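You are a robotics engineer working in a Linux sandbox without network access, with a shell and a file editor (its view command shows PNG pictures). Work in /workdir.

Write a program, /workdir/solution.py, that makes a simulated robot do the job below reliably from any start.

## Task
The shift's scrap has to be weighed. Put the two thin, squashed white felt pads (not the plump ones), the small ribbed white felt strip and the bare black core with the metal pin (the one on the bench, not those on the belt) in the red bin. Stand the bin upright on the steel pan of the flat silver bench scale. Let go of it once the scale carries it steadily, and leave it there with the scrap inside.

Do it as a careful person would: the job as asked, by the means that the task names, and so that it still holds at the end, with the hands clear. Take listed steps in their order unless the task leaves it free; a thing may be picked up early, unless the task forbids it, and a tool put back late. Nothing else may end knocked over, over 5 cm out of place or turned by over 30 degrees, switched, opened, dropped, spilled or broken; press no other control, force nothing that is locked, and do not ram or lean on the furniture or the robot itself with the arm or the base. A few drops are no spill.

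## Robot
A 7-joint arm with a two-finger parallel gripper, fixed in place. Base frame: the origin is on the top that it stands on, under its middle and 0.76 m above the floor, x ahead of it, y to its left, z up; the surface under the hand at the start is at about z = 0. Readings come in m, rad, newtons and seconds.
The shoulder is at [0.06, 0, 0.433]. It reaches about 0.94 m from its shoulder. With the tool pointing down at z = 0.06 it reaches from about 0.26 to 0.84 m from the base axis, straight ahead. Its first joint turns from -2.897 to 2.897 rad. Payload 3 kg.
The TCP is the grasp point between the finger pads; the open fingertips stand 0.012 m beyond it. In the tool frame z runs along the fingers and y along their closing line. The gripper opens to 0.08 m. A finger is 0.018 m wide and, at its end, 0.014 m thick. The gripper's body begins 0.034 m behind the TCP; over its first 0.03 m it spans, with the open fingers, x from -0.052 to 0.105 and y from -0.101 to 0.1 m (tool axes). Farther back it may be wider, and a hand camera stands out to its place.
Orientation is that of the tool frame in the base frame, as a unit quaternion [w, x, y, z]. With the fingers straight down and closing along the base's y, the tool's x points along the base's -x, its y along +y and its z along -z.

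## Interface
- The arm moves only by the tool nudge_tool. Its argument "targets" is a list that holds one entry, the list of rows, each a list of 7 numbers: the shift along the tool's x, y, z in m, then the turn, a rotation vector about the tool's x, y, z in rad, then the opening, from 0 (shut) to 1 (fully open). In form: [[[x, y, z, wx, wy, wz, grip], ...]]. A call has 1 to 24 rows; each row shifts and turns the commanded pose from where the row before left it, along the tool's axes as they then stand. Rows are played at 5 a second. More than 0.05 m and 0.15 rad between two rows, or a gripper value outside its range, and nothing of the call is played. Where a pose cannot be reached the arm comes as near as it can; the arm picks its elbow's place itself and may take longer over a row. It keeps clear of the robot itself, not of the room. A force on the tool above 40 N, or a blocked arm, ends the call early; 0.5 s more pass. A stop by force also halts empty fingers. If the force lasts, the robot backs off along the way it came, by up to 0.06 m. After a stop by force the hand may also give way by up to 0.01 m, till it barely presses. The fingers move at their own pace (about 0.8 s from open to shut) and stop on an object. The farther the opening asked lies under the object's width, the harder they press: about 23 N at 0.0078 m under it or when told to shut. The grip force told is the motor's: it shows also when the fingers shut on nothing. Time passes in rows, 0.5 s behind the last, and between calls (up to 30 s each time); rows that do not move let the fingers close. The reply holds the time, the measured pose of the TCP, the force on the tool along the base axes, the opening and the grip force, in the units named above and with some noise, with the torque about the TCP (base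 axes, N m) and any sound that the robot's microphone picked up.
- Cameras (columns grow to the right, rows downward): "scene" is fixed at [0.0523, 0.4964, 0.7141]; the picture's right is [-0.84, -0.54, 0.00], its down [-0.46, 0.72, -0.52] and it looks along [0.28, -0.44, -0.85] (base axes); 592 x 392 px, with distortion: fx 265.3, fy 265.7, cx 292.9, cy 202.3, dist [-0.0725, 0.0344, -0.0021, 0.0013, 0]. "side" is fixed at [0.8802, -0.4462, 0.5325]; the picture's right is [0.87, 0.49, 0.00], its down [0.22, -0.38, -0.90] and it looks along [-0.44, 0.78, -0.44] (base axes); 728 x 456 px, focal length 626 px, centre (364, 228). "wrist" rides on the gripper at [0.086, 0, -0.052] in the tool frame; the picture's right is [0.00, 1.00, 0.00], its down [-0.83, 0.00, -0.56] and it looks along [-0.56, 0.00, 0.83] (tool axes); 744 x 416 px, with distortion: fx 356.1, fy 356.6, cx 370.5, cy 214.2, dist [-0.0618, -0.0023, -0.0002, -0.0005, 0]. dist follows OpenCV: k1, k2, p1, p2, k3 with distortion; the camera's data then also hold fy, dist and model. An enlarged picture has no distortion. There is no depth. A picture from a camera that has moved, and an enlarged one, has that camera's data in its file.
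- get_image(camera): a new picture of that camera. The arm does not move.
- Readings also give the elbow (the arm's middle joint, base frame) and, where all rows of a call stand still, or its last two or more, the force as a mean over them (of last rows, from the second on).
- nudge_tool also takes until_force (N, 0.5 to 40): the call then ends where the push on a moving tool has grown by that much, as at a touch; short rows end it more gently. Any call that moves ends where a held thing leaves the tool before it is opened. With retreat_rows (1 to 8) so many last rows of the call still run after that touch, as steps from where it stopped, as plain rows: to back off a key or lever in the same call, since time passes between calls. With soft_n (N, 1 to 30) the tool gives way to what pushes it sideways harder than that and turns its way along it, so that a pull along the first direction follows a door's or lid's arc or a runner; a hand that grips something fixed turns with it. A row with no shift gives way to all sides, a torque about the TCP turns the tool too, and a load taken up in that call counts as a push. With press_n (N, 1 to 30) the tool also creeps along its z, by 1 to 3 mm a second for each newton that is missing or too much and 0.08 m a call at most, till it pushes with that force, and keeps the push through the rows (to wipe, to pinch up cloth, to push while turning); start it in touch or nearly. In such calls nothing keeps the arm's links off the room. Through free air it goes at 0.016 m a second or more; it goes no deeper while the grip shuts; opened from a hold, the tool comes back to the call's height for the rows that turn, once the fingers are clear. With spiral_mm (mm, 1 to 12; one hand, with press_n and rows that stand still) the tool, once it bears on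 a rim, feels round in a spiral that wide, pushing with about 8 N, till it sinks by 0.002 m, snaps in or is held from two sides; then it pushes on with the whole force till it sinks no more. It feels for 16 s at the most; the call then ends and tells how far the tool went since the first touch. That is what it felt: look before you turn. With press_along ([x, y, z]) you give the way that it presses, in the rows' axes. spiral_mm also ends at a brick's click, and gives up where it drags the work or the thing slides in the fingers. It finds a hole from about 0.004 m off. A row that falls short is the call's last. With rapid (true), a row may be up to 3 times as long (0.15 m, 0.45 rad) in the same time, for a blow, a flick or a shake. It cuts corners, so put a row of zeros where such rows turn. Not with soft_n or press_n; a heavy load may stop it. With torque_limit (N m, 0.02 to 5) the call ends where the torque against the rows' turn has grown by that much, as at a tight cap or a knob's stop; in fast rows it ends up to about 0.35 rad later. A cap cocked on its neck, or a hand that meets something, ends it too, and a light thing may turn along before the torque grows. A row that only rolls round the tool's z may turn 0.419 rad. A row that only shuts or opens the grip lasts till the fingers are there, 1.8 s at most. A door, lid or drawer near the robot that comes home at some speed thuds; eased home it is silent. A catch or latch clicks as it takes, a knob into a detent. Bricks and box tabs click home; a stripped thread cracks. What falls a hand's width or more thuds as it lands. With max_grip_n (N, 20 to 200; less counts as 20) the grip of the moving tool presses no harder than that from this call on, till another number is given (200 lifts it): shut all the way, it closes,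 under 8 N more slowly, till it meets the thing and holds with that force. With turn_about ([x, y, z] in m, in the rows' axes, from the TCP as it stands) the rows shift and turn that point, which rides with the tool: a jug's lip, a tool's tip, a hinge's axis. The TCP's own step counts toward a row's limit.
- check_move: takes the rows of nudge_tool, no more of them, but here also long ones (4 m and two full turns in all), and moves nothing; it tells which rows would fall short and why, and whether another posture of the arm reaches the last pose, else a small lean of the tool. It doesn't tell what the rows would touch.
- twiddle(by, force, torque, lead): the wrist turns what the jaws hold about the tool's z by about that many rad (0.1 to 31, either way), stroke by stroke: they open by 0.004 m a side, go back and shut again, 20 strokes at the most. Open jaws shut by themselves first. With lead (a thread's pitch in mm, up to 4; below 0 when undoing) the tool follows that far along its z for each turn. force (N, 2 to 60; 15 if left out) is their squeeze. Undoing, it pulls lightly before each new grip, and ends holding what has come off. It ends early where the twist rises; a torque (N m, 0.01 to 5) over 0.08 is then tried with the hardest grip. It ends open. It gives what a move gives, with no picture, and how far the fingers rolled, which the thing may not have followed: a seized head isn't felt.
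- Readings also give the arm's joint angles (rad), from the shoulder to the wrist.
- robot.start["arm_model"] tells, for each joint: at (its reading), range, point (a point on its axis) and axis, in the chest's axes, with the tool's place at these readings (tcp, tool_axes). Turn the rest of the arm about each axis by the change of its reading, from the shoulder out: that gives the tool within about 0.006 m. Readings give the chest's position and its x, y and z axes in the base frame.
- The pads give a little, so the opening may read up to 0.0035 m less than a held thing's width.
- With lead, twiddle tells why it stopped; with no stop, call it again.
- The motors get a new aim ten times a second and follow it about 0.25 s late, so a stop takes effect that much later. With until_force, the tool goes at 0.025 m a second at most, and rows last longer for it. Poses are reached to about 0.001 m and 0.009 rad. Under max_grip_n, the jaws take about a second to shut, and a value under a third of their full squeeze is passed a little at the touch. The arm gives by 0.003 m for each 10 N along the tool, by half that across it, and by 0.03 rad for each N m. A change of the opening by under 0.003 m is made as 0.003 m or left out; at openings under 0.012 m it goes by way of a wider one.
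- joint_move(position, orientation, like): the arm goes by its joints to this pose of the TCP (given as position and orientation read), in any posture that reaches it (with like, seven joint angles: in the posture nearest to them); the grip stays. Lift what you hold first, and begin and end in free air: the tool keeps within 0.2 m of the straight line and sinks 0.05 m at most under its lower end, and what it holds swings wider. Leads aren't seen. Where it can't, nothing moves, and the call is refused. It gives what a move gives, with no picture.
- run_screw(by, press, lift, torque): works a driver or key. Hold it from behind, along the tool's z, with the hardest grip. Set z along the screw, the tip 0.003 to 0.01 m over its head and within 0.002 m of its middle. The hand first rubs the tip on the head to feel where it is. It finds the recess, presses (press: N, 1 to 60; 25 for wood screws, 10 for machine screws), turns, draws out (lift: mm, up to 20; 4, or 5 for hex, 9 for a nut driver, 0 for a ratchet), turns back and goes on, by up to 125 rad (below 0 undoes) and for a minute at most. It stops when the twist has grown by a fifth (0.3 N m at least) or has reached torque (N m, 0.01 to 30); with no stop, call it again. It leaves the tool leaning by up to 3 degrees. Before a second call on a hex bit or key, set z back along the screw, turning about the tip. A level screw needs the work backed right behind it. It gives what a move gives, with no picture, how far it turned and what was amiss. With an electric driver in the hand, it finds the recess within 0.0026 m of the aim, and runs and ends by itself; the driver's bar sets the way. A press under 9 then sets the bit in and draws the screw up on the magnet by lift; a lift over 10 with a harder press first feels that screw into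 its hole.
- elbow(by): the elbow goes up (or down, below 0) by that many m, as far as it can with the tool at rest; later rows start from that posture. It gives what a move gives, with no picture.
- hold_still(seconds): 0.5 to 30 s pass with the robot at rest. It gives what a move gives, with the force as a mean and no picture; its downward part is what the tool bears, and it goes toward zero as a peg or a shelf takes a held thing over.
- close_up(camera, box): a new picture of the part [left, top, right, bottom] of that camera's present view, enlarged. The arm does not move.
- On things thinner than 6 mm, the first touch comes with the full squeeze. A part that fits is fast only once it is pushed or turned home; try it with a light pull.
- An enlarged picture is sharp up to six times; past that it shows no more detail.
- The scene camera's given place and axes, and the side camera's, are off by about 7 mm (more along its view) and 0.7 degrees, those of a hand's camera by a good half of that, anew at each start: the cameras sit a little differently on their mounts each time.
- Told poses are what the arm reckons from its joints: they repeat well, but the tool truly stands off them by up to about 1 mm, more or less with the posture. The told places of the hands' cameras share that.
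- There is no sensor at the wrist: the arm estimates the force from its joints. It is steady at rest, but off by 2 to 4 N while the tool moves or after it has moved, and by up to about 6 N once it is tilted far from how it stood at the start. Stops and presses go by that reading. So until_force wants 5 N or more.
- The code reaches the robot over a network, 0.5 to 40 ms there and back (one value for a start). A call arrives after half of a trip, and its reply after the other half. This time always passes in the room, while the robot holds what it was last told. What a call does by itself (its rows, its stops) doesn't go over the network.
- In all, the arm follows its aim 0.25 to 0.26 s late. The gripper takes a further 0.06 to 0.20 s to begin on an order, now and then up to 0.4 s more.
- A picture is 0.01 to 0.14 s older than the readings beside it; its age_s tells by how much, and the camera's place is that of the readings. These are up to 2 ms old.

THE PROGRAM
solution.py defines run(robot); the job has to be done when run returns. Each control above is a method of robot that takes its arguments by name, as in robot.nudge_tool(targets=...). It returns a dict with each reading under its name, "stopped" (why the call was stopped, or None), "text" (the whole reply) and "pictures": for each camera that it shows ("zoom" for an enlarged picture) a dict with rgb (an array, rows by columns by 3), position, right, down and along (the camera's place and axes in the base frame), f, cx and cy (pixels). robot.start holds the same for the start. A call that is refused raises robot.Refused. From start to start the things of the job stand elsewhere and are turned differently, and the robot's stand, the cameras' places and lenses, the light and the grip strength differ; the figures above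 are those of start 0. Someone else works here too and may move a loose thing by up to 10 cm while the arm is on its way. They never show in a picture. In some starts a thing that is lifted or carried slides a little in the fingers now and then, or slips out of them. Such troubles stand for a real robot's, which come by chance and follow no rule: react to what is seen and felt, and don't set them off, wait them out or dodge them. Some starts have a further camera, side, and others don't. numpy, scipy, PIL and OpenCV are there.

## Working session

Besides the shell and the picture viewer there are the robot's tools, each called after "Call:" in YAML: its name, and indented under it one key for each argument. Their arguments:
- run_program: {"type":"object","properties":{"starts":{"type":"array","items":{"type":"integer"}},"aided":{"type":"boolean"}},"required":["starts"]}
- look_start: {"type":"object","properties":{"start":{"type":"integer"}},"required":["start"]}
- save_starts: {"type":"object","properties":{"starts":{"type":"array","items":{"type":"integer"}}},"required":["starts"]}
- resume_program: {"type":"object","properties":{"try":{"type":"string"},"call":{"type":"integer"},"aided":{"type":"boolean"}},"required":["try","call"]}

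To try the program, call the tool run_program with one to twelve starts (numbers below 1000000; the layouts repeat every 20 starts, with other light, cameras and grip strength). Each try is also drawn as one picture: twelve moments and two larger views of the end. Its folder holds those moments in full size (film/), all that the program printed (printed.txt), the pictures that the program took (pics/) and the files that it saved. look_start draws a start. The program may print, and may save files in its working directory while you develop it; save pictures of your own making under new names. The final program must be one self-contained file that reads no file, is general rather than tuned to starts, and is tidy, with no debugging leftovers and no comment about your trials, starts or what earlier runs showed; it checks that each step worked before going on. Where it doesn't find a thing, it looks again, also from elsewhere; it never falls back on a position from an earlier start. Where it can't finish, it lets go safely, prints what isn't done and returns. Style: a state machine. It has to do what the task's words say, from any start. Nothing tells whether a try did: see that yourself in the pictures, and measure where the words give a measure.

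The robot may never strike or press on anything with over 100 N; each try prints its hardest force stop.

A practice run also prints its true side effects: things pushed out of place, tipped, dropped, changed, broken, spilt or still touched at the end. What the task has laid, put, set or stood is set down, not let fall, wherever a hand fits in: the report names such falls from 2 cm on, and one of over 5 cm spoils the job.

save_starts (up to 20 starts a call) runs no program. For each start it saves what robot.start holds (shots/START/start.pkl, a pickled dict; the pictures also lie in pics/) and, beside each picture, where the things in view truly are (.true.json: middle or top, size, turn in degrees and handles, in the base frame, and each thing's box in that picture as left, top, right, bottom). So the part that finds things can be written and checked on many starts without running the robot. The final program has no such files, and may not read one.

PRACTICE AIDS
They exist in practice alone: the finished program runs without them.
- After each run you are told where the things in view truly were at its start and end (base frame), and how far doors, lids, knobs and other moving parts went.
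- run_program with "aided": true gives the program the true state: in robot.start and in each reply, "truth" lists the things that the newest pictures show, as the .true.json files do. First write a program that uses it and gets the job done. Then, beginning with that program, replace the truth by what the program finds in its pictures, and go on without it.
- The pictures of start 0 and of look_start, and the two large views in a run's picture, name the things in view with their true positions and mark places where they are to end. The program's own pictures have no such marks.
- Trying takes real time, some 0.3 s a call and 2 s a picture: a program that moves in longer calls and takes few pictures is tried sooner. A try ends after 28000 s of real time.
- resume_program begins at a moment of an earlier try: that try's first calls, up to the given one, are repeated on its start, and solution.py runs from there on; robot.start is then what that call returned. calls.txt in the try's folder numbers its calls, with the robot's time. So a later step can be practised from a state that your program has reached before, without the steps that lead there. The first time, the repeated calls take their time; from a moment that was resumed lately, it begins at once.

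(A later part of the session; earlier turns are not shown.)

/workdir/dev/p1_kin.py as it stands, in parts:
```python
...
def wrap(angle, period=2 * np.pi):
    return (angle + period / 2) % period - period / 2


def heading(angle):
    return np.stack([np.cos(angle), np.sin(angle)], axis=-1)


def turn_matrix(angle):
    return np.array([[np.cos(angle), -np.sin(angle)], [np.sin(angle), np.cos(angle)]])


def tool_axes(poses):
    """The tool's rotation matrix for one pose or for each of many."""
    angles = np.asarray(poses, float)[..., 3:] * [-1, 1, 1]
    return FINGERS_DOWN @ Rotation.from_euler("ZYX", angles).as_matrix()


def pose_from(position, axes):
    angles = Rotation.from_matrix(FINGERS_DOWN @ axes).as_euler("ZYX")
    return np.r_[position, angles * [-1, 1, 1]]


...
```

View /workdir/viz/a.png

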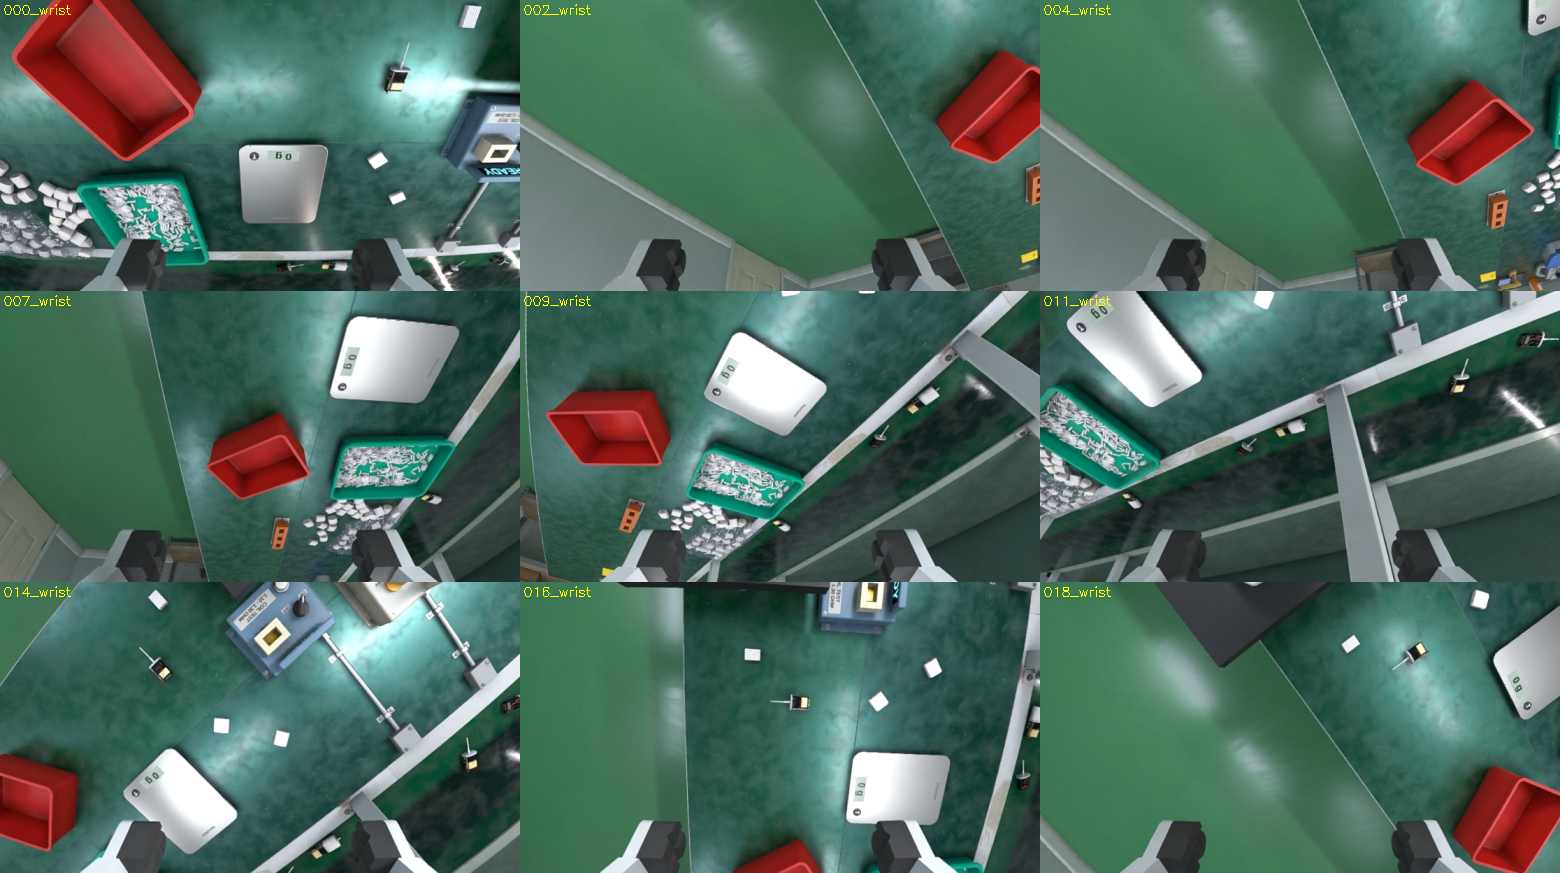

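```bash
cd /workdir; cat > dev/data.py <<'E'
import glob,json,pickle,cv2,numpy as np,re
def load_pic(png):
    c=json.load(open(png[:-4]+'.json'))
    for k in ('position','right','down','along','dist'):
        if k in c: c[k]=np.array(c[k],float)
    c['rgb']=cv2.imread(png)[:,:,::-1].copy(); c['file']=png
    return c
def truth(start):
    T={}
    for f in glob.glob(f'/workdir/shots/{start%20}/pics/*.true.json'):
        for t in json.load(open(f))['things']:
            T[(t['name'],tuple(np.round(t.get('centre',t.get('top')),2)))]=t
    out={}
    for (n,_),t in T.items(): out.setdefault(n,[]).append(t)
    pan=out['bench scale pan'][0]; y=np.radians(pan['yaw'])
    out['scale']=np.r_[np.array(pan['top'][:2])-0.018*np.array([-np.sin(y),np.cos(y)]),y]
    b=out['reject bin'][0]; out['bin']=np.r_[b['centre'][:2],np.radians(b['yaw'])]
    return out
def runs(pattern):
    for d in sorted(glob.glob(f'/workdir/runs/{pattern}')):
        yield int(re.search(r'start(\d+)',d).group(1)),d
def wrist(d): return [load_pic(p) for p in sorted(glob.glob(d+'/pics/*_wrist.png'))]
def start_of(n): return pickle.load(open(f'/workdir/shots/{n%20}/start.pkl','rb'))
E
cat > dev/stats.py <<'E'
import sys; sys.path.insert(0,'dev'); from data import *
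def proj(c,X):
    X=np.atleast_2d(X)-c['position']; P=np.c_[X@c['right'],X@c['down'],X@c['along']]
    K=np.array([[c['f'],0,c['cx']],[0,c.get('fy',c['f']),c['cy']],[0,0,1]])
    return cv2.projectPoints(P,np.zeros(3),np.zeros(3),K,c['dist'])[0].reshape(-1,2)
import itertools
tiles=[]
for n in range(20):
    c=start_of(n)['pictures']['wrist']; im=cv2.GaussianBlur(c['rgb'],(0,0),0.8).astype(float)
    T=truth(n); s=f'{n:2d} '
    fing=np.median(im[385:410,100:135].reshape(-1,3),0); 
    for t in T['crushed pad'][:1]:
        u,v=proj(c,np.array(t['centre'])+[0,0,.005])[0].astype(int)
        if 3<u<740 and 3<v<400: s+=f'pad {np.median(im[v-2:v+3,u-2:u+3].reshape(-1,3),0).astype(int)} '
    R,G,B=im[:300].reshape(-1,3).T
    m=(G>R*1.15)&(G>B*0.9)&(B>0.7*G)&(R>0.15*G)
    s+=f'bench G {np.percentile(G[m],[1,50,99]).astype(int)} R/G {np.percentile(R[m]/G[m],[1,50,95,99]).round(2)} B/G {np.percentile(B[m]/G[m],[5,50,99]).round(2)} fing {fing.astype(int)}'
    print(s)
E
python3 dev/stats.py
python3 - <<'E'
import sys; sys.path.insert(0,'/workdir/dev'); from data import *
tiles=[]
for n in (1,4,5,9,12,18):
    im=start_of(n)['pictures']['wrist']['rgb']; f=cv2.GaussianBlur(im,(0,0),0.8).astype(float)+4
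    r=f[...,0]/f[...,1]
    g=cv2.applyColorMap(np.clip((r-0.3)/0.8*255,0,255).astype(np.uint8),cv2.COLORMAP_JET)
    tiles.append(cv2.resize(g,(520,291),interpolation=cv2.INTER_AREA))
cv2.imwrite('/workdir/viz/a.png',np.vstack([np.hstack(tiles[:3]),np.hstack(tiles[3:])]))
E
```

```text
 0 pad [255 255 255] bench G [ 38 110 254] R/G [0.2  0.53 0.77 0.84] B/G [0.8  0.91 1.04] fing [138 152 158]
 1 pad [255 255 255] bench G [ 34 106 229] R/G [0.44 0.6  0.8  0.85] B/G [0.77 0.89 0.98] fing [156 162 159]
 2 pad [231 228 226] bench G [ 27  85 202] R/G [0.23 0.56 0.78 0.86] B/G [0.76 0.86 1.  ] fing [45 58 51]
 3 pad [248 253 255] bench G [ 30  92 239] R/G [0.26 0.54 0.74 0.84] B/G [0.8 0.9 1. ] fing [59 76 70]
 4 pad [233 225 222] bench G [ 28  87 198] R/G [0.26 0.58 0.74 0.84] B/G [0.76 0.84 0.94] fing [52 63 55]
 5 pad [254 243 242] bench G [ 36  96 214] R/G [0.27 0.59 0.77 0.84] B/G [0.72 0.87 0.97] fing [135 136 140]
 6 pad [255 255 255] bench G [ 43 118 215] R/G [0.27 0.58 0.78 0.86] B/G [0.81 0.88 1.09] fing [64 72 70]
 7 pad [250 248 245] bench G [ 45 126 234] R/G [0.3  0.61 0.78 0.84] B/G [0.8 0.9 1. ] fing [192 201 198]
 8 bench G [ 44 113 175] R/G [0.31 0.57 0.75 0.84] B/G [0.71 0.77 0.97] fing [161 167 176]
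 9 pad [255 255 255] bench G [ 32 100 243] R/G [0.22 0.57 0.81 0.86] B/G [0.8  0.91 1.04] fing [102 115 114]
10 pad [225 229 229] bench G [ 35 110 245] R/G [0.26 0.56 0.78 0.86] B/G [0.7  0.86 0.98] fing [165 174 177]
11 pad [136 147 145] bench G [ 30  78 174] R/G [0.21 0.53 0.77 0.85] B/G [0.71 0.84 0.96] fing [136 147 148]
12 pad [241 243 244] bench G [ 45 100 232] R/G [0.42 0.59 0.77 0.85] B/G [0.71 0.87 0.96] fing [144 146 146]
13 pad [244 237 226] bench G [ 34 103 195] R/G [0.26 0.63 0.8  0.85] B/G [0.73 0.81 0.9 ] fing [203 188 181]
14 pad [235 236 235] bench G [ 34  92 210] R/G [0.22 0.56 0.78 0.85] B/G [0.7  0.85 0.97] fing [137 147 149]
15 bench G [ 37 107 215] R/G [0.28 0.6  0.8  0.86] B/G [0.7  0.83 0.95] fing [120 129 127]
16 pad [235 240 246] bench G [ 22  83 211] R/G [0.18 0.55 0.81 0.86] B/G [0.78 0.91 1.06] fing [45 59 53]
17 pad [217 209 205] bench G [ 34  79 184] R/G [0.22 0.57 0.78 0.85] B/G [0.72 0.81 0.91] fing [150 149 147]
18 bench G [ 56 102 204] R/G [0.35 0.53 0.72 0.83] B/G [0.71 0.82 0.99] fing [161 168 174]
19 bench G [ 22  96 144] R/G [0.21 0.53 0.72 0.84] B/G [0.71 0.77 1.03] fing [137 182 183]
```

View /workdir/viz/a.png

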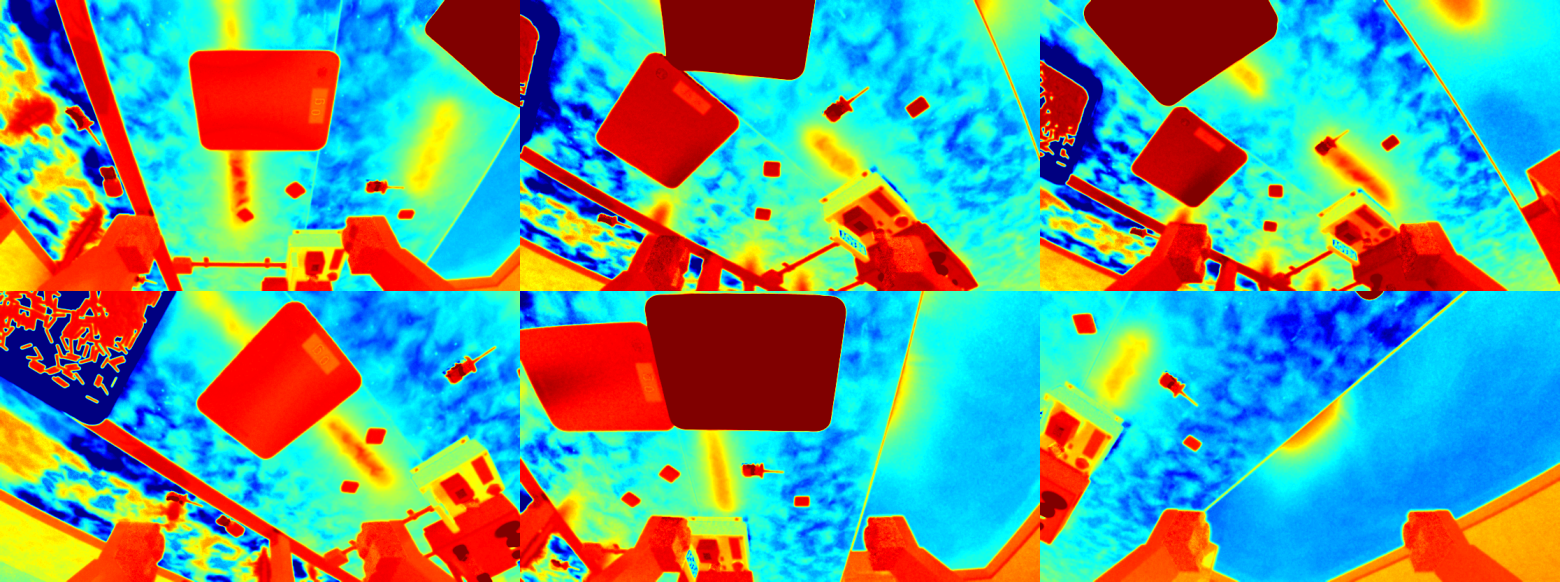

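```bash
cd /workdir; cat > dev/p3_view.py <<'E'

# ---------------------------------------------------------------- pictures

def disc(radius):
    return cv2.getStructuringElement(cv2.MORPH_ELLIPSE, (2 * radius + 1, 2 * radius + 1))


def grown(mask, radius):
    return cv2.dilate(mask.astype(np.uint8), disc(radius)) > 0


def shrunk(mask, radius):
    return cv2.erode(mask.astype(np.uint8), disc(radius)) > 0


def opened(mask, radius):
    return grown(shrunk(mask, radius), radius)


def contours_of(mask, least_area=0):
    """The outer contours of a mask's patches as arrays of pixels, the largest first."""
    found, _ = cv2.findContours(mask.astype(np.uint8), cv2.RETR_EXTERNAL, cv2.CHAIN_APPROX_NONE)
    return [c[:, 0] for c in sorted(found, key=cv2.contourArea, reverse=True) if cv2.contourArea(c) >= least_area]


def filled(shape, polygon):
    return cv2.fillPoly(np.zeros(shape, np.uint8), [np.round(polygon).astype(np.int32)], 1) > 0


class View:
    """One picture with its camera, sorted by colour.

    `mount` corrects the camera's told place (a shift and a turn in its own axes);
    `in_front` lists convex solids, such as the fingers, that hide part of the picture.
    """

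    def __init__(self, picture, mount=np.zeros(6), in_front=()):
        told = np.array([picture["right"], picture["down"], picture["along"]], float)
        self.position = np.array(picture["position"]) + mount[:3] @ told
        self.axes = Rotation.from_rotvec(mount[3:]).as_matrix() @ told
        self.focal = np.array([picture["f"], picture.get("fy", picture["f"])])
        self.centre = np.array([picture["cx"], picture["cy"]])
        self.dist = np.array(picture.get("dist", np.zeros(5)), float)
        self.shape = picture["rgb"].shape[:2]

        self.colour = cv2.GaussianBlur(picture["rgb"].astype(np.float32), (0, 0), 0.8) + 4
        red, green, blue = np.moveaxis(self.colour, 2, 0)
        self.bright, self.redness, self.blueness = green, red / green, blue / green
        self.shown = np.ones(self.shape, bool)
        for solid in in_front:
            self.shown &= ~grown(self.cover(solid), 6)
        teal = (self.redness < 0.17) & (green > 70)
        self.green = (self.redness < 0.85) & (self.blueness < 1.14) & ~teal & self.shown
        self.red = (self.redness > 1.45) & (red > 1.3 * blue) & (np.abs(green - blue) < 0.16 * red) & self.shown
        self.pale = (np.abs(self.redness - 1.04) < 0.19) & (np.abs(self.blueness - 1) < 0.2) & (green > 45) & self.shown

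    def rays(self, points):
        """Points of the room as directions (right, down) at unit depth, and their depths."""
        local = (points - self.position) @ self.axes.T
        return local[..., :2] / np.maximum(local[..., 2:], 0.005), local[..., 2]

    def pixels(self, points):
        rays = self.rays(points)[0]
        rays = rays / np.maximum(1, np.linalg.norm(rays, axis=-1, keepdims=True) / 1.9)
        x, y = rays[..., 0], rays[..., 1]
        k1, k2, p1, p2, k3 = self.dist
        r2 = x * x + y * y
        radial = 1 + r2 * (k1 + r2 * (k2 + r2 * k3))
        bent = np.stack([x * radial + 2 * p1 * x * y + p2 * (r2 + 2 * x * x),
                         y * radial + 2 * p2 * x * y + p1 * (r2 + 2 * y * y)], axis=-1)
        return bent * self.focal + self.centre

    def rays_of(self, pixels):
        bent = (np.asarray(pixels, float).reshape(-1, 1, 2) - self.centre) / self.focal
        return cv2.undistortPoints(bent, np.eye(3), self.dist)[:, 0]

    def ground(self, pixels, height):
        """Where these pixels lie on the level plane at that height."""
        rays = self.rays_of(pixels)
        ways = np.column_stack([rays, np.ones(len(rays))]) @ self.axes
        return self.position[:2] + ways[:, :2] * (height - self.position[2]) / np.minimum(ways[:, 2:], -0.02)

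    def sample(self, layer, points):
        """What a layer of the picture holds at points of the room; zero outside the picture."""
        column, row = np.moveaxis(np.round(self.pixels(points)).astype(int), -1, 0)
        inside = (row >= 0) & (row < self.shape[0]) & (column >= 0) & (column < self.shape[1])
        return np.where(inside, layer[row * inside, column * inside], layer.dtype.type(0))

    def cover(self, solid):
        """The part of the picture that a convex solid takes up."""
        between = np.linspace(solid[:, None], solid[None], 5).reshape(-1, 3)
        return filled(self.shape, cv2.convexHull(self.pixels(between).astype(np.float32))[:, 0])

    def outline(self, contour, beside=None):
        """The part of a contour that is a thing's own edge, not the picture's or a finger's."""
        free = shrunk(np.pad(self.shown, 1), 3)[1:-1, 1:-1]
        if beside is not None:
            free &= grown(beside, 4)
        kept = contour[free[contour[:, 1], contour[:, 0]]]
        return Outline(self, self.rays_of(kept[::1 + len(kept) // 200])) if len(kept) >= 12 else None


@dataclass
class Outline:
    view: View
    rays: np.ndarray

    def gaps(self, solids):
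        """How far (m) each point lies outside the silhouette of these convex solids."""
        gaps = []
        for solid in solids:
            corners, depths = self.view.rays(solid)
            hull = corners[cv2.convexHull(corners.astype(np.float32), returnPoints=False)[:, 0]]
            sides = np.roll(hull, -1, axis=0) - hull
            normals = sides[:, ::-1] * [1, -1] / (np.linalg.norm(sides, axis=1, keepdims=True) + 1e-12)
            gaps.append((self.rays @ normals.T - (hull * normals).sum(axis=1)).max(axis=1) * np.abs(depths).mean())
        return np.min(gaps, axis=0)


def ring(width, length, radius, height, steps=4):
    """Corner points of a level rectangle with rounded corners."""
    angles = (np.arange(4)[:, None] + np.linspace(0, 1, steps)) * np.pi / 2
    corners = np.array([[1, 1], [-1, 1], [-1, -1], [1, -1]]) * [width / 2 - radius, length / 2 - radius]
    points = (corners[:, None] + radius * heading(angles)).reshape(-1, 2)
    return np.column_stack([points, np.full(len(points), height)])


def placed(points, place):
    """Points of a thing that stands at place = (x, y, yaw, height)."""
    return np.concatenate([points[..., :2] @ turn_matrix(place[2]).T + place[:2], points[..., 2:] + place[3]], axis=-1)


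def local(xy, place):
    """Level coordinates of points in the axes of a thing that stands at that place."""
    return (np.asarray(xy)[..., :2] - place[:2]) @ turn_matrix(place[2])

E
cat > dev/calib.py <<'E'
import sys; sys.path.insert(0,'dev'); from data import *
for p in ('p0_head','p1_kin','p3_view'): exec(open(f'dev/{p}.py').read())
def bin_parts(d): return [np.vstack([ring(.153,.203,d[0],.085),ring(.153,.203,d[0],.079)]),np.vstack([ring(.153-d[1],.203-d[1],.009,.08),ring(d[2],d[3],.009,0)])]
def scale_parts(d): return [np.vstack([ring(.17,.22,d[4],.018),ring(.17,.22,d[4],d[5])])]
def tips(views):
    never=np.min([np.where(v.blueness<1.14,v.redness,1) for v in views],axis=0)>0.8
    never=opened(never,3); out=[]
    for c0,c1 in ((60,330),(420,700)):
        m=np.zeros_like(never); m[260:,c0:c1]=never[260:,c0:c1]
        c=contours_of(m)[0]; m=filled(m.shape,c)
        top=np.argmax(m.sum(1)>25); r,cc=np.nonzero(m[top+4:top+40]); out+= [cc.mean(),top]
    return out
D=[]
for n,d in runs('00[45]_*'):
    pics=wrist(d); T=truth(n); views=[View(p) for p in pics]
    F=tips(views); obs=[]
    for p,v in zip(pics,views):
        v.shown[295:,:250]=False; v.shown[295:,500:]=False
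        for kind,mask,place in (('b',v.red,np.r_[T['bin'],0]),('s',opened(v.pale,2),np.r_[T['scale'],0])):
            parts=(bin_parts if kind=='b' else scale_parts)([.012,.008,.135,.185,.02,.015])
            cov=v.cover(placed(np.vstack(parts),place))
            cs=contours_of(mask&grown(cov,12)&v.shown,1500)
            if cs:
                o=v.outline(cs[0],v.green)
                if o is not None: obs.append((p,kind,place,o))
    D.append((n,F,obs))
def resid(obs,mount,d):
    r=[]
    for p,kind,place,o in obs:
        told=np.array([p['right'],p['down'],p['along']]); v=o.view
        v.position=p['position']+mount[:3]@told; v.axes=Rotation.from_rotvec(mount[3:6]).as_matrix()@told
        pl=place+[0,0,mount[6]*(kind=='b'),0]
        dist=np.linalg.norm(v.position-np.r_[pl[:2],0.03])
        r.append(o.gaps([placed(s,pl) for s in (bin_parts if kind=='b' else scale_parts)(d)])-d[6+(kind=='s')]*dist/356)
    return np.concatenate(r)*1000
d=np.array([.012,.008,.135,.185,.02,.015,0,0]); M=[np.zeros(7) for _ in D]
for it in range(3):
    for k,(n,F,obs) in enumerate(D):
        M[k]=least_squares(lambda m:resid(obs,m,d),M[k],loss='cauchy',f_scale=1.0,x_scale=0.003,diff_step=None).x
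    d=least_squares(lambda dd:np.concatenate([resid(o[2],m,dd)[::3] for o,m in zip(D,M)]),d,loss='cauchy',x_scale=[.003]*6+[.3,.3]).x
    print(np.round(d,4))
for (n,F,obs),m in zip(D,M):
    r=resid(obs,m,d); print(n,np.round(F,1),np.round(m[:3]*1000,1),np.round(np.degrees(m[3:]),2),len(obs),np.round(np.median(abs(r)),2))
pickle.dump([(n,F,m) for (n,F,o),m in zip(D,M)],open('dev/calib.pkl','wb'))
E
time python3 dev/calib.py
```

```text
[ 0.0119  0.0088  0.1457  0.1954  0.0199  0.014   0.7307 -0.4014]
[ 0.0121  0.0077  0.1443  0.1942  0.0198  0.0138  1.0394 -0.526 ]
[ 0.0123  0.0079  0.1435  0.1937  0.0198  0.0141  1.1813 -0.5114]
21 [196.6 331.  562.5 332. ] [-2.4 -2.1  4.1] [ 0.04 -0.08  0.05 -0.14] 11 0.61
26 [192.1 339.  551.  339. ] [-2.6 -2.3  2.6] [-0.05 -0.66  0.31  0.62] 12 0.78
27 [196.3 344.  543.1 342. ] [ 0.9 -4.7  0.2] [ 0.02  0.12 -0.11 -0.18] 16 0.74
32 [171.5 320.  530.8 322. ] [4.7 1.6 2.4] [-0.42 -0.48  0.29  0.13] 15 0.61
38 [193.  326.  538.9 325. ] [ 1.3  0.5 -1.1] [-0.04 -0.33 -0.31  0.07] 12 0.56
39 [205.8 315.  535.8 318. ] [ 0.5 -1.  -6.4] [ 0.43  0.23  0.35 -0.4 ] 12 0.56
22 [188.6 321.  542.8 321. ] [0.6 1.1 0.5] [ 0.03 -0.22 -0.06  0.44] 12 0.51
28 [217.5 316.  549.5 319. ] [-4.1 -0.2 -6.2] [ 0.16 -0.4   0.69 -0.36] 14 0.62
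31 [181.  321.  530.9 325. ] [ 2.6 -0.6  1. ] [ 0.02 -0.43  0.75 -0.24] 14 0.65
33 [184.  314.  531.1 315. ] [ 3.4  3.2 -1.4] [0.54 0.15 0.12 0.17] 14 0.55
real	0m17.005s
user	0m25.501s
sys	0m0.900s
```

```bash
cd /workdir; cat > dev/calib2.py <<'E'
import sys; sys.path.insert(0,'dev'); from data import *
for p in ('p0_head','p1_kin','p3_view'): exec(open(f'dev/{p}.py').read())
D=pickle.load(open('dev/calib.pkl','rb'))
pic=dict(start_of(0)['pictures']['wrist']); 
a=np.array([-0.5619,0,0.8272]); pic.update(position=np.array([0.086,0,-0.052]),right=np.array([0,1.,0]),down=np.array([-0.8272,0,-0.5619]),along=a,rgb=np.zeros((416,744,3),np.uint8)[:8,:8])
def feat(m,P): 
    v=View(pic,m[:6]); a=v.pixels(np.array([[P[0],P[1],P[2]],[P[0],P[3],P[2]]])); return a.ravel()
def res(P): return np.concatenate([feat(m,P)-F for n,F,m in D])
r=least_squares(lambda P:res([P[0],P[1],P[2],P[3]]),[0.009,-0.048,0.012,0.048],x_scale=0.001); P=r.x; print(P, np.round(res(P).reshape(-1,4),1))
sig=np.array([.0025,.0025,.004,.005,.005,.006])
for n,F,m in D:
    e=least_squares(lambda x:np.r_[(feat(x,P)-F)/1.5,x/sig],np.zeros(6),x_scale=sig).x
    out=[]
    for X in ([0,0,0.08],[0,0.07,0.08],[-0.1,0,0.3],[-0.3,0.2,0.45],[0.05,0,0.45]):
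        X=np.array([X]); t=View(pic,m[:6]); 
        for mm in (np.zeros(6),e):
            v=View(pic,mm); ray=np.r_[t.rays(X)[0][0],1]@v.axes; Y=v.position+ray*(X[0,2]-v.position[2])/ray[2]; out.append(np.linalg.norm(Y-X[0])*1000)
    print(n,np.round(out[0::2],1),np.round(out[1::2],1))
E
python3 dev/calib2.py
```

```text
[ 0.00311953 -0.05049881  0.01336979  0.05074762] [[-0.2  5.3 -2.   3.9]
 [ 2.6 -3.3  2.3 -3.2]
 [-2.4 -3.1  1.  -1.6]
 [-0.8  3.4 -0.7  3.1]
 [-1.9 -3.  -0.9 -4.3]
 [-0.5  2.4 -1.   1.7]
 [ 2.5  0.4  0.5 -0.4]
 [-3.1  0.6 -4.7  0.4]
 [-0.3  4.3  3.4  4.5]
 [ 3.7 -5.9  1.8 -5.6]]
21 [3.3 5.3 2.5 4.1 2.1] [1.7 1.6 1.7 2.2 1.8]
26 [3.1 4.3 3.3 6.4 1.6] [1.2 0.6 2.3 6.  1.7]
27 [5.7 5.6 5.1 5.5 3.8] [1.3 1.2 2.1 2.9 2.5]
32 [ 6.1  5.3  7.9 10.4  7.2] [1.6 1.8 4.1 7.3 4.4]
38 [2.3 3.2 3.9 6.  5.2] [1.5 2.  2.3 4.1 3.2]
39 [0.2 2.4 1.9 3.6 2.8] [0.4 0.6 1.7 3.3 2.5]
22 [1.9 2.1 2.7 4.  2.9] [0.3 0.1 0.6 1.6 1. ]
28 [2.9 0.9 1.8 3.2 4.4] [1.2 1.8 3.2 6.9 2. ]
31 [3.8 3.5 5.  8.2 2.5] [1.2 2.1 1.1 3.8 0.6]
33 [ 6.1  7.1  7.9 11.7  7. ] [2.6 2.4 4.9 7.6 5.2]
```

```bash
cd /workdir; cat > dev/p4_things.py <<'E'

# ---------------------------------------------------------------- the things

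BIN_HEIGHT, BIN_FLOOR = 0.085, 0.003
BIN_OUTSIDE, BIN_INSIDE = np.array([0.153, 0.203]), np.array([0.139, 0.189])
BIN = [np.vstack([ring(*BIN_OUTSIDE, 0.012, z) for z in (BIN_HEIGHT, BIN_HEIGHT - 0.006)]),
       np.vstack([ring(0.145, 0.195, 0.009, 0.08), ring(0.143, 0.193, 0.009, 0.0)])]

SCALE_HEIGHT, SCALE_SIZE = 0.018, np.array([0.17, 0.22])
SCALE = [np.vstack([ring(*SCALE_SIZE, 0.02, z) for z in (SCALE_HEIGHT, SCALE_HEIGHT - 0.004)])]
PAN_MIDDLE = np.array([0.0, 0.018, SCALE_HEIGHT])
TARE_BUTTON = np.array([0.055, -0.086, SCALE_HEIGHT + 0.002])


def block(low, high):
    return np.array(list(itertools.product(*zip(low, high))), float)


# The core's origin is the middle of its body, and its pin points along y.
CORE_SIZE = np.array([0.028, 0.042, 0.019])
CORE = [block([-0.0135, -0.02, 0.001], [0.0135, 0.019, 0.016]),
        block([-0.016, 0.018, 0.003], [0.016, 0.022, 0.016]),
        block([-0.001, 0.02, 0.011], [0.001, 0.061, 0.013])]
PAD_SIZE, STRIP_SIZE = np.array([0.03, 0.03, 0.012]), np.array([0.021, 0.03, 0.009])


@dataclass
class Fit:
    """A thing's place, with the share of the outline points that agree with it."""
    place: np.ndarray
    support: float
    cost: float


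def silhouette_gaps(solids, place, outlines):
    solids = [placed(solid, place) for solid in solids]
    return np.concatenate([outline.gaps(solids) for outline in outlines])


def fit_solids(solids, outlines, guesses):
    """The place on its level at which a rigid thing best fills the outlines."""
    fits = []
    for guess in guesses:
        def misfit(change):
            gaps = silhouette_gaps(solids, guess + np.r_[change, 0], outlines)
            return np.r_[gaps, change * [0.05, 0.05, 0.005]]

        change = np.zeros(3)
        for loss, tolerance in (("soft_l1", 0.005), ("cauchy", 0.002)):
            result = least_squares(misfit, change, loss=loss, f_scale=tolerance, x_scale=[0.01, 0.01, 0.1], max_nfev=20)
            change = result.x
        fits.append(Fit(guess + np.r_[change, 0], np.mean(np.abs(result.fun[:-3]) < 0.004), result.cost))
    return min(fits, key=lambda fit: fit.cost)


def turned_guesses(xy, count, period, height=0.0):
    return [np.r_[xy, period * k / count, height] for k in range(count)]


def share_in_view(view, solids, place):
    return view.sample(view.shown, placed(np.vstack(solids), place)).mean()


def ground_area(view, contour, height):
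    return cv2.contourArea(view.ground(contour, height).astype(np.float32))


def red_patch(view):
    """The contour of the largest red patch that is big enough to be the bin, or None."""
    for contour in contours_of(opened(view.red, 1), 300)[:3]:
        near = np.linalg.norm(view.ground(contour, 0.05).mean(axis=0)) < 1.3
        if near and ground_area(view, contour, 0.05) > 0.008:
            return contour
    return None


def bin_outlines(views):
    patches = [(view, red_patch(view)) for view in views]
    outlines = [view.outline(contour) for view, contour in patches if contour is not None]
    return [outline for outline in outlines if outline]


def find_bin(views, height=0.0):
    """The bin's place from pictures that show most of it, or None."""
    patches = [(view, red_patch(view)) for view in views]
    patches = [(view, contour) for view, contour in patches if contour is not None and view.outline(contour)]
    if not patches:
        return None
    view, contour = max(patches, key=lambda patch: len(patch[0].outline(patch[1]).rays) * ground_area(*patch, 0.05))
    guesses = turned_guesses(view.ground(contour, 0.05).mean(axis=0), 4, np.pi, height)
    fit = fit_solids(BIN, bin_outlines(views), guesses)
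    seen = max(share_in_view(view, BIN, fit.place) for view in views)
    return fit.place if fit.support > 0.6 and seen > 0.6 else None


def confirm(solids, outlines, place, slack):
    """The place corrected by a near look, or None where the thing is no longer there."""
    if not outlines:
        return None
    fit = fit_solids(solids, outlines, [place])
    change = fit.place - place
    return fit.place if fit.support > 0.7 and np.linalg.norm(change[:2]) < slack and abs(change[2]) < 0.15 else None


def steel_mask(view):
    return opened(view.pale & ~grown(view.red, 2), 2)


def scale_outlines(views, place):
    outlines = []
    for view in views:
        if share_in_view(view, SCALE, place) > 0.1:
            mask = steel_mask(view) & view.cover(placed(SCALE[0] * [1.3, 1.25, 1], place))
            inner = view.cover(placed(SCALE[0] * [1.25, 1.2, 1], place))
            contours = contours_of(mask, 400)[:3]
            outlines += [view.outline(contour, inner & ~grown(mask | view.red, 2)) for contour in contours]
    return [outline for outline in outlines if outline]


def button_contrast(view, place):
    """How much darker than the steel round it the tare button's spot is."""
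    circle = np.column_stack([heading(np.linspace(0, 2 * np.pi, 24)), np.zeros(24)])
    spot, steel = (view.sample(view.bright * view.shown, placed(TARE_BUTTON + radius * circle, place))
                   for radius in (0.0065, 0.016))
    return 1 - np.median(spot) / np.median(steel) if min(spot.min(), steel.min()) > 0 else 0.0


def find_scale(views):
    """The place of the scale: a plain steel rectangle with a dark button at one corner; or None."""
    found = []
    for view in views:
        mask = steel_mask(view)
        for contour in contours_of(mask, 1000):
            outline = view.outline(contour, view.green)
            if not outline or not 0.6 < ground_area(view, contour, SCALE_HEIGHT) / SCALE_SIZE.prod() < 1.6:
                continue
            middle = view.ground(contour, SCALE_HEIGHT).mean(axis=0)
            fit = fit_solids(SCALE, [outline], turned_guesses(middle, 3, np.pi))
            top = view.cover(placed(SCALE[0], fit.place)) & view.shown
            if fit.support < 0.55 or share_in_view(view, SCALE, fit.place) < 0.7 or mask[top].mean() < 0.8:
                continue
            for place in (fit.place, fit.place + [0, 0, np.pi, 0]):
                found.append((fit.support * button_contrast(view, place), place))
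    score, place = max(found, key=lambda entry: entry[0], default=(0, None))
    return fit_solids(SCALE, scale_outlines(views, place), [place]).place if score > 0.1 else None


# Points that the wrist camera sees on the two open fingertips, in its own axes.
FINGERTIPS = np.array([[-0.0505, 0.0318, 0.1006], [0.0507, 0.0318, 0.1006]])
MOUNT_SPREAD = np.array([0.003, 0.003, 0.004, 0.005, 0.006, 0.007])


def fingertip_pixels(views):
    """Where the fingertips show: the patches at the pictures' foot that are green in none of them."""
    fixed = opened(np.all([(view.redness > 0.8) | (view.blueness > 1.14) for view in views], axis=0), 3)
    tips = []
    for expected in views[0].pixels(views[0].position + FINGERTIPS @ views[0].axes).astype(int):
        left, top = expected[0] - 110, expected[1] - 50
        window = fixed[top:, left:left + 220]
        first = np.argmax(window.sum(axis=1) > 25)
        columns = np.nonzero(window[first + 4:first + 40])[1]
        if not 15 < first < 85 or not 1500 < len(columns) < 4000:
            return None
        tips.append([left + columns.mean(), top + first])
    return np.array(tips)


def fit_mount(views, things):
    """How the wrist camera sits on its mount, from the fingertips and from things seen from several sides.

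    `things` lists (solids, place, outlines); the views are corrected as well.
    """
    told = [(view.position, view.axes) for view in views]
    tips, tip_points = fingertip_pixels(views), views[0].position + FINGERTIPS @ views[0].axes

    def misfit(values):
        for view, (position, axes) in zip(views, told):
            view.position, view.axes = position + values[:3] @ axes, Rotation.from_rotvec(values[3:6]).as_matrix() @ axes
        parts = [values[:6] / MOUNT_SPREAD]
        if tips is not None:
            parts.append((views[0].pixels(tip_points) - tips).ravel() / 2.5)
        for (solids, place, outlines), change in zip(things, values[6:].reshape(-1, 4)):
            gaps = silhouette_gaps(solids, place + np.r_[change[:3], 0], outlines) - change[3]
            parts.append(np.tanh(gaps / 0.004) * np.sqrt(600 / len(gaps)))
        return np.concatenate(parts)

    values = least_squares(misfit, np.zeros(6 + 4 * len(things)), x_scale=0.003, max_nfev=20).x
    misfit(values)
    return values[:6]


@dataclass
class Sighting:
    """A small white or black thing in one picture."""
    is_core: bool
    xy: np.ndarray
    area: float
    outline: Outline
    whole: bool


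def sightings(view, covered=()):
    """The small sharp-edged patches of a picture that lie alone on a green ground."""
    hidden = grown(view.red, 2) | ~view.shown
    for solid in covered:
        hidden |= grown(view.cover(solid), 2)
    found = []
    for threshold in (0.86, 0.93):
        mask = (view.redness > threshold) & ~hidden
        for contour in contours_of(mask, 30):
            xy, area = view.ground(contour, 0.008).mean(axis=0), ground_area(view, contour, 0.008)
            if not 2.5e-4 < area < 3.5e-3 or any(np.linalg.norm(xy - other.xy) < 0.02 for other in found):
                continue
            corner = np.maximum(contour.min(axis=0) - 8, 0)
            crop = np.s_[corner[1]:contour[:, 1].max() + 9, corner[0]:contour[:, 0].max() + 9]
            patch = filled(mask[crop].shape, contour - corner)
            border = grown(patch, 5) & ~grown(patch, 2)
            ground, inside = border & ~hidden[crop], shrunk(patch, 1)
            if ground.sum() < 0.5 * border.sum() or not inside.any():
                continue
            redness, bright = view.redness[crop], view.bright[crop]
            if np.median(redness[inside]) - np.percentile(redness[ground], 70) < 0.1:
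                continue
            is_core = np.mean(bright[inside] < 75) > 0.22
            is_felt = np.mean(view.pale[crop][inside]) > 0.8 and np.percentile(bright[inside], 70) > 130
            outline = view.outline(contour, ~grown(hidden, 6))
            if outline and (is_core or is_felt) and np.mean(view.blueness[crop][ground] < 1.14) > 0.8:
                clear = contour.min() > 2 and (contour.max(axis=0) + 3 < view.shape[::-1]).all()
                found.append(Sighting(is_core, xy, area, outline, clear and ground.sum() > 0.95 * border.sum()))
    return found


@dataclass
class Scrap:
    """A piece of scrap as it lies; `size` is along its own x, y and z."""
    name: str
    place: np.ndarray
    size: np.ndarray
    misfit: float
    seen: list = field(default_factory=list)

    @property
    def solids(self):
        return CORE if self.name == "core" else [block(self.size * [-0.5, -0.5, 0], self.size * [0.5, 0.5, 1])]


def measure_core(seen):
    fit = fit_solids(CORE, [seen[-1].outline], turned_guesses(seen[-1].xy, 8, 2 * np.pi))
    gaps = silhouette_gaps(CORE, fit.place, [seen[-1].outline])
    return Scrap("core", fit.place, CORE_SIZE, np.abs(gaps).mean() / 0.003, seen)


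def measure_felt(seen):
    """Fits a block to the outlines; the last one, from nearest by, tells its place."""
    ranges = [np.linalg.norm(s.outline.view.position - np.r_[s.xy, 0]) / s.outline.view.focal[0] for s in seen]

    def misfit(values):
        solid = block(values[3:6] * [-0.5, -0.5, 0], values[3:6] * [0.5, 0.5, 1])
        shifts = np.r_[values[6:], 0, 0].reshape(-1, 2)
        parts = [(values[3:6] - [0.028, 0.028, 0.011]) / [0.02, 0.02, 0.006], values[6:] / 0.003]
        for sighting, pixel, shift in zip(seen, ranges, shifts):
            gaps = silhouette_gaps([solid], np.r_[values[:2] + shift, values[2], 0], [sighting.outline]) - 0.5 * pixel
            parts.append(gaps / (pixel + 0.0003) * np.sqrt(20 / len(gaps)))
        return np.concatenate(parts)

    guesses = [np.r_[seen[-1].xy, yaw, 0.028, 0.028, 0.011, np.zeros(2 * len(seen) - 2)] for yaw in (0.0, 0.5, 1.0)]
    scales = np.r_[0.002, 0.002, 0.1, np.full(2 * len(seen) + 1, 0.002)]
    best = min((least_squares(misfit, guess, loss="soft_l1", x_scale=scales, max_nfev=25) for guess in guesses),
               key=lambda result: result.cost)
    size = np.abs(best.x[3:6])
    errors = {name: np.linalg.norm(np.sort(size) - np.sort(wanted)) / 0.007
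              for name, wanted in (("pad", PAD_SIZE), ("strip", STRIP_SIZE))}
    name = min(errors, key=errors.get)
    return Scrap(name, np.r_[best.x[:3], 0], size, errors[name], seen)


def measure(seen):
    return measure_core(seen) if seen[-1].is_core else measure_felt(seen)

E
cat > dev/p2b_hand.py <<'E'

# ---------------------------------------------------------------- the hand

def wire_frame(levels, spacing=0.008):
    """Points on the edges of a solid given by its cross-sections (x0, x1, y0, y1, z)."""
    rims = [np.array([[x0, y0, z], [x1, y0, z], [x1, y1, z], [x0, y1, z]]) for x0, x1, y0, y1, z in levels]
    edges = [(rim[k - 1], rim[k]) for rim in rims for k in range(4)]
    edges += [pair for lower, upper in itertools.pairwise(rims) for pair in zip(lower, upper)]
    return np.vstack([np.linspace(a, b, int(np.linalg.norm(a - b) / spacing) + 2)[:-1] for a, b in edges])


def finger_solids(opening):
    """The two fingers in the tool's axes."""
    half = opening / 2
    finger = wire_frame([(-0.009, 0.009, half, half + 0.014, 0.012), (-0.009, 0.009, half, half + 0.014, -0.006),
                         (-0.0105, 0.0105, half + 0.012, half + 0.026, -0.034)], spacing=0.015)
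    return [finger, finger * [1, -1, 1]]


CAMERA_PLACE = np.array([0.086, 0.0, -0.052])
CAMERA_TURN = Rotation.from_euler("y", -0.597).as_matrix()
HAND_BODY = np.vstack([
    wire_frame([(-0.016, 0.016, -0.097, 0.097, -0.034), (-0.02, 0.02, -0.101, 0.101, -0.041),
                (-0.028, 0.028, -0.098, 0.098, -0.085), (-0.031, 0.031, -0.095, 0.101, -0.105)]),
    wire_frame([(-0.052, -0.03, -0.016, 0.016, -0.046), (-0.052, -0.03, -0.016, 0.016, -0.087)]),
    wire_frame([(-0.013, 0.013, -0.013, 0.013, 0.0), (-0.013, 0.013, -0.013, 0.013, -0.026)]) @ CAMERA_TURN.T
    + CAMERA_PLACE,
    np.linspace([0.08, 0.0, -0.06], [0.03, 0.0, -0.085], 8),
    wire_frame([(-0.04, 0.04, -0.09, 0.09, -0.11), (-0.04, 0.04, -0.09, 0.09, -0.145)], spacing=0.02)])


def in_base(points, poses):
    """Points of the tool's frame in the base frame, at one pose or at each of many."""
    return points @ np.swapaxes(tool_axes(poses), -1, -2) + np.asarray(poses)[..., None, :3]


def in_tool(points, pose):
    return (points - pose[:3]) @ tool_axes(pose)

E
cat > dev/vis_test.py <<'E'
import sys,time; sys.path.insert(0,'dev'); from data import *
for p in ('p0_head','p1_kin','p2b_hand','p3_view','p4_things'): exec(open(f'dev/{p}.py').read())
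CAM=np.array([[0,1,0],[-0.8272,0,-0.5619],[-0.5619,0,0.8272]])
def pose_of(p):
    A=np.array([p['right'],p['down'],p['along']]); R=A.T@CAM
    return pose_from(p['position']-R@CAMERA_PLACE,Rotation.from_matrix(R).as_matrix())
def wview(p,mount=np.zeros(6),opening=0.08): return View(p,mount,[in_base(f,pose_of(p)) for f in finger_solids(opening)])
if __name__=='__main__':
  print((np.array([[0.00312,-0.0505,0.01337],[0.00312,0.05075,0.01337]])-CAMERA_PLACE)@CAM.T)
  ref={n:m for n,F,m in pickle.load(open('dev/calib.pkl','rb'))}
  for n,d in runs('00[45]_*'):
    t=time.time(); T=truth(n); views=[wview(p) for p in wrist(d)[1:]]
    b=find_bin(views); s=find_scale(views)
    if b is None or s is None: print(n,b,s); continue
    m=fit_mount(views,[(BIN,b,bin_outlines(views)),(SCALE,s,scale_outlines(views,s))])
    b2=fit_solids(BIN,bin_outlines(views),[b]).place; s2=fit_solids(SCALE,scale_outlines(views,s),[s]).place
    e=lambda a,t,p: np.r_[(a[:2]-t[:2])*1000,np.degrees(wrap(a[2]-t[2],p))].round(1)
    print(n,'bin',e(b,T['bin'],np.pi),e(b2,T['bin'],np.pi),'scale',e(s2,T['scale'],2*np.pi),'dm',((m-ref[n][:6])*1000).round(1),fingertip_pixels(views) is not None,round(time.time()-t,1))
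    pickle.dump((m,b2,s2),open(d+'/fit.pkl','wb'))
E
python3 dev/vis_test.py
```

```text
[[-0.0505      0.03182693  0.10064434]
 [ 0.05075     0.03182693  0.10064434]]
21 None [ 0.50085847 -0.24968288  3.14112201  0.        ]
26 bin [-6.7 -3.4 -1.5] [-0.2  0.3 -0.6] scale [-0.  -0.6 -0.2] dm [ 1.  -0.8  0.2  2.1  1.7  0. ] True 1.7
27 bin [ 1.9 -3.4 -0. ] [ 0.7  0.6 -0.2] scale [ 0.5 -0.5  0. ] dm [-0.2 -0.9 -0.4  2.8 -0.2  0.4] True 1.9
32 bin [ 1.9 -9.  -0.2] [ 3.5 -2.1  0.3] scale [ 3.  -1.3  0.2] dm [-0.6  0.9 -0.4  3.2 -1.8  0.8] True 1.7
38 bin [-3.6 -2.2 -0.7] [-0.8 -0.3  0.7] scale [0.8 0.  0.3] dm [-0.5 -1.2 -0.2  1.7 -2.   0.9] True 1.2
39 bin [ 0.1  4.  -0.6] [ 0.8 -1.1 -0.4] scale [ 0.4 -0.2  0.3] dm [-0.6  1.   0.2 -2.1 -2.   0.6] True 1.1
22 bin [ 1.8  0.4 -0. ] [-0.7  3.1  0.2] scale [-0.   0.4  0.1] dm [ 0.6  0.2 -0.1  0.5 -0.8  1.5] True 1.1
28 bin [-1.9 -1.9 -1.4] [ 0.4 -0.5  0.1] scale [ 1.1 -1.2 -0. ] dm [-0.9  0.7  0.4 -0.8 -0.2 -1.3] True 1.5
31 bin [ 5.8 -2.1 -0.6] [3.3 1.9 0.8] scale [2.1 0.1 0.1] dm [ 0.5  1.  -1.2  1.9  2.4 -0.9] True 1.4
33 bin [-2.1 -6.1  0. ] [-0.4  0.7  0.3] scale [-1.1  0.1  0.4] dm [ 0.5 -1.5  0.5  1.3 -0.5  0.9] True 2.1
```

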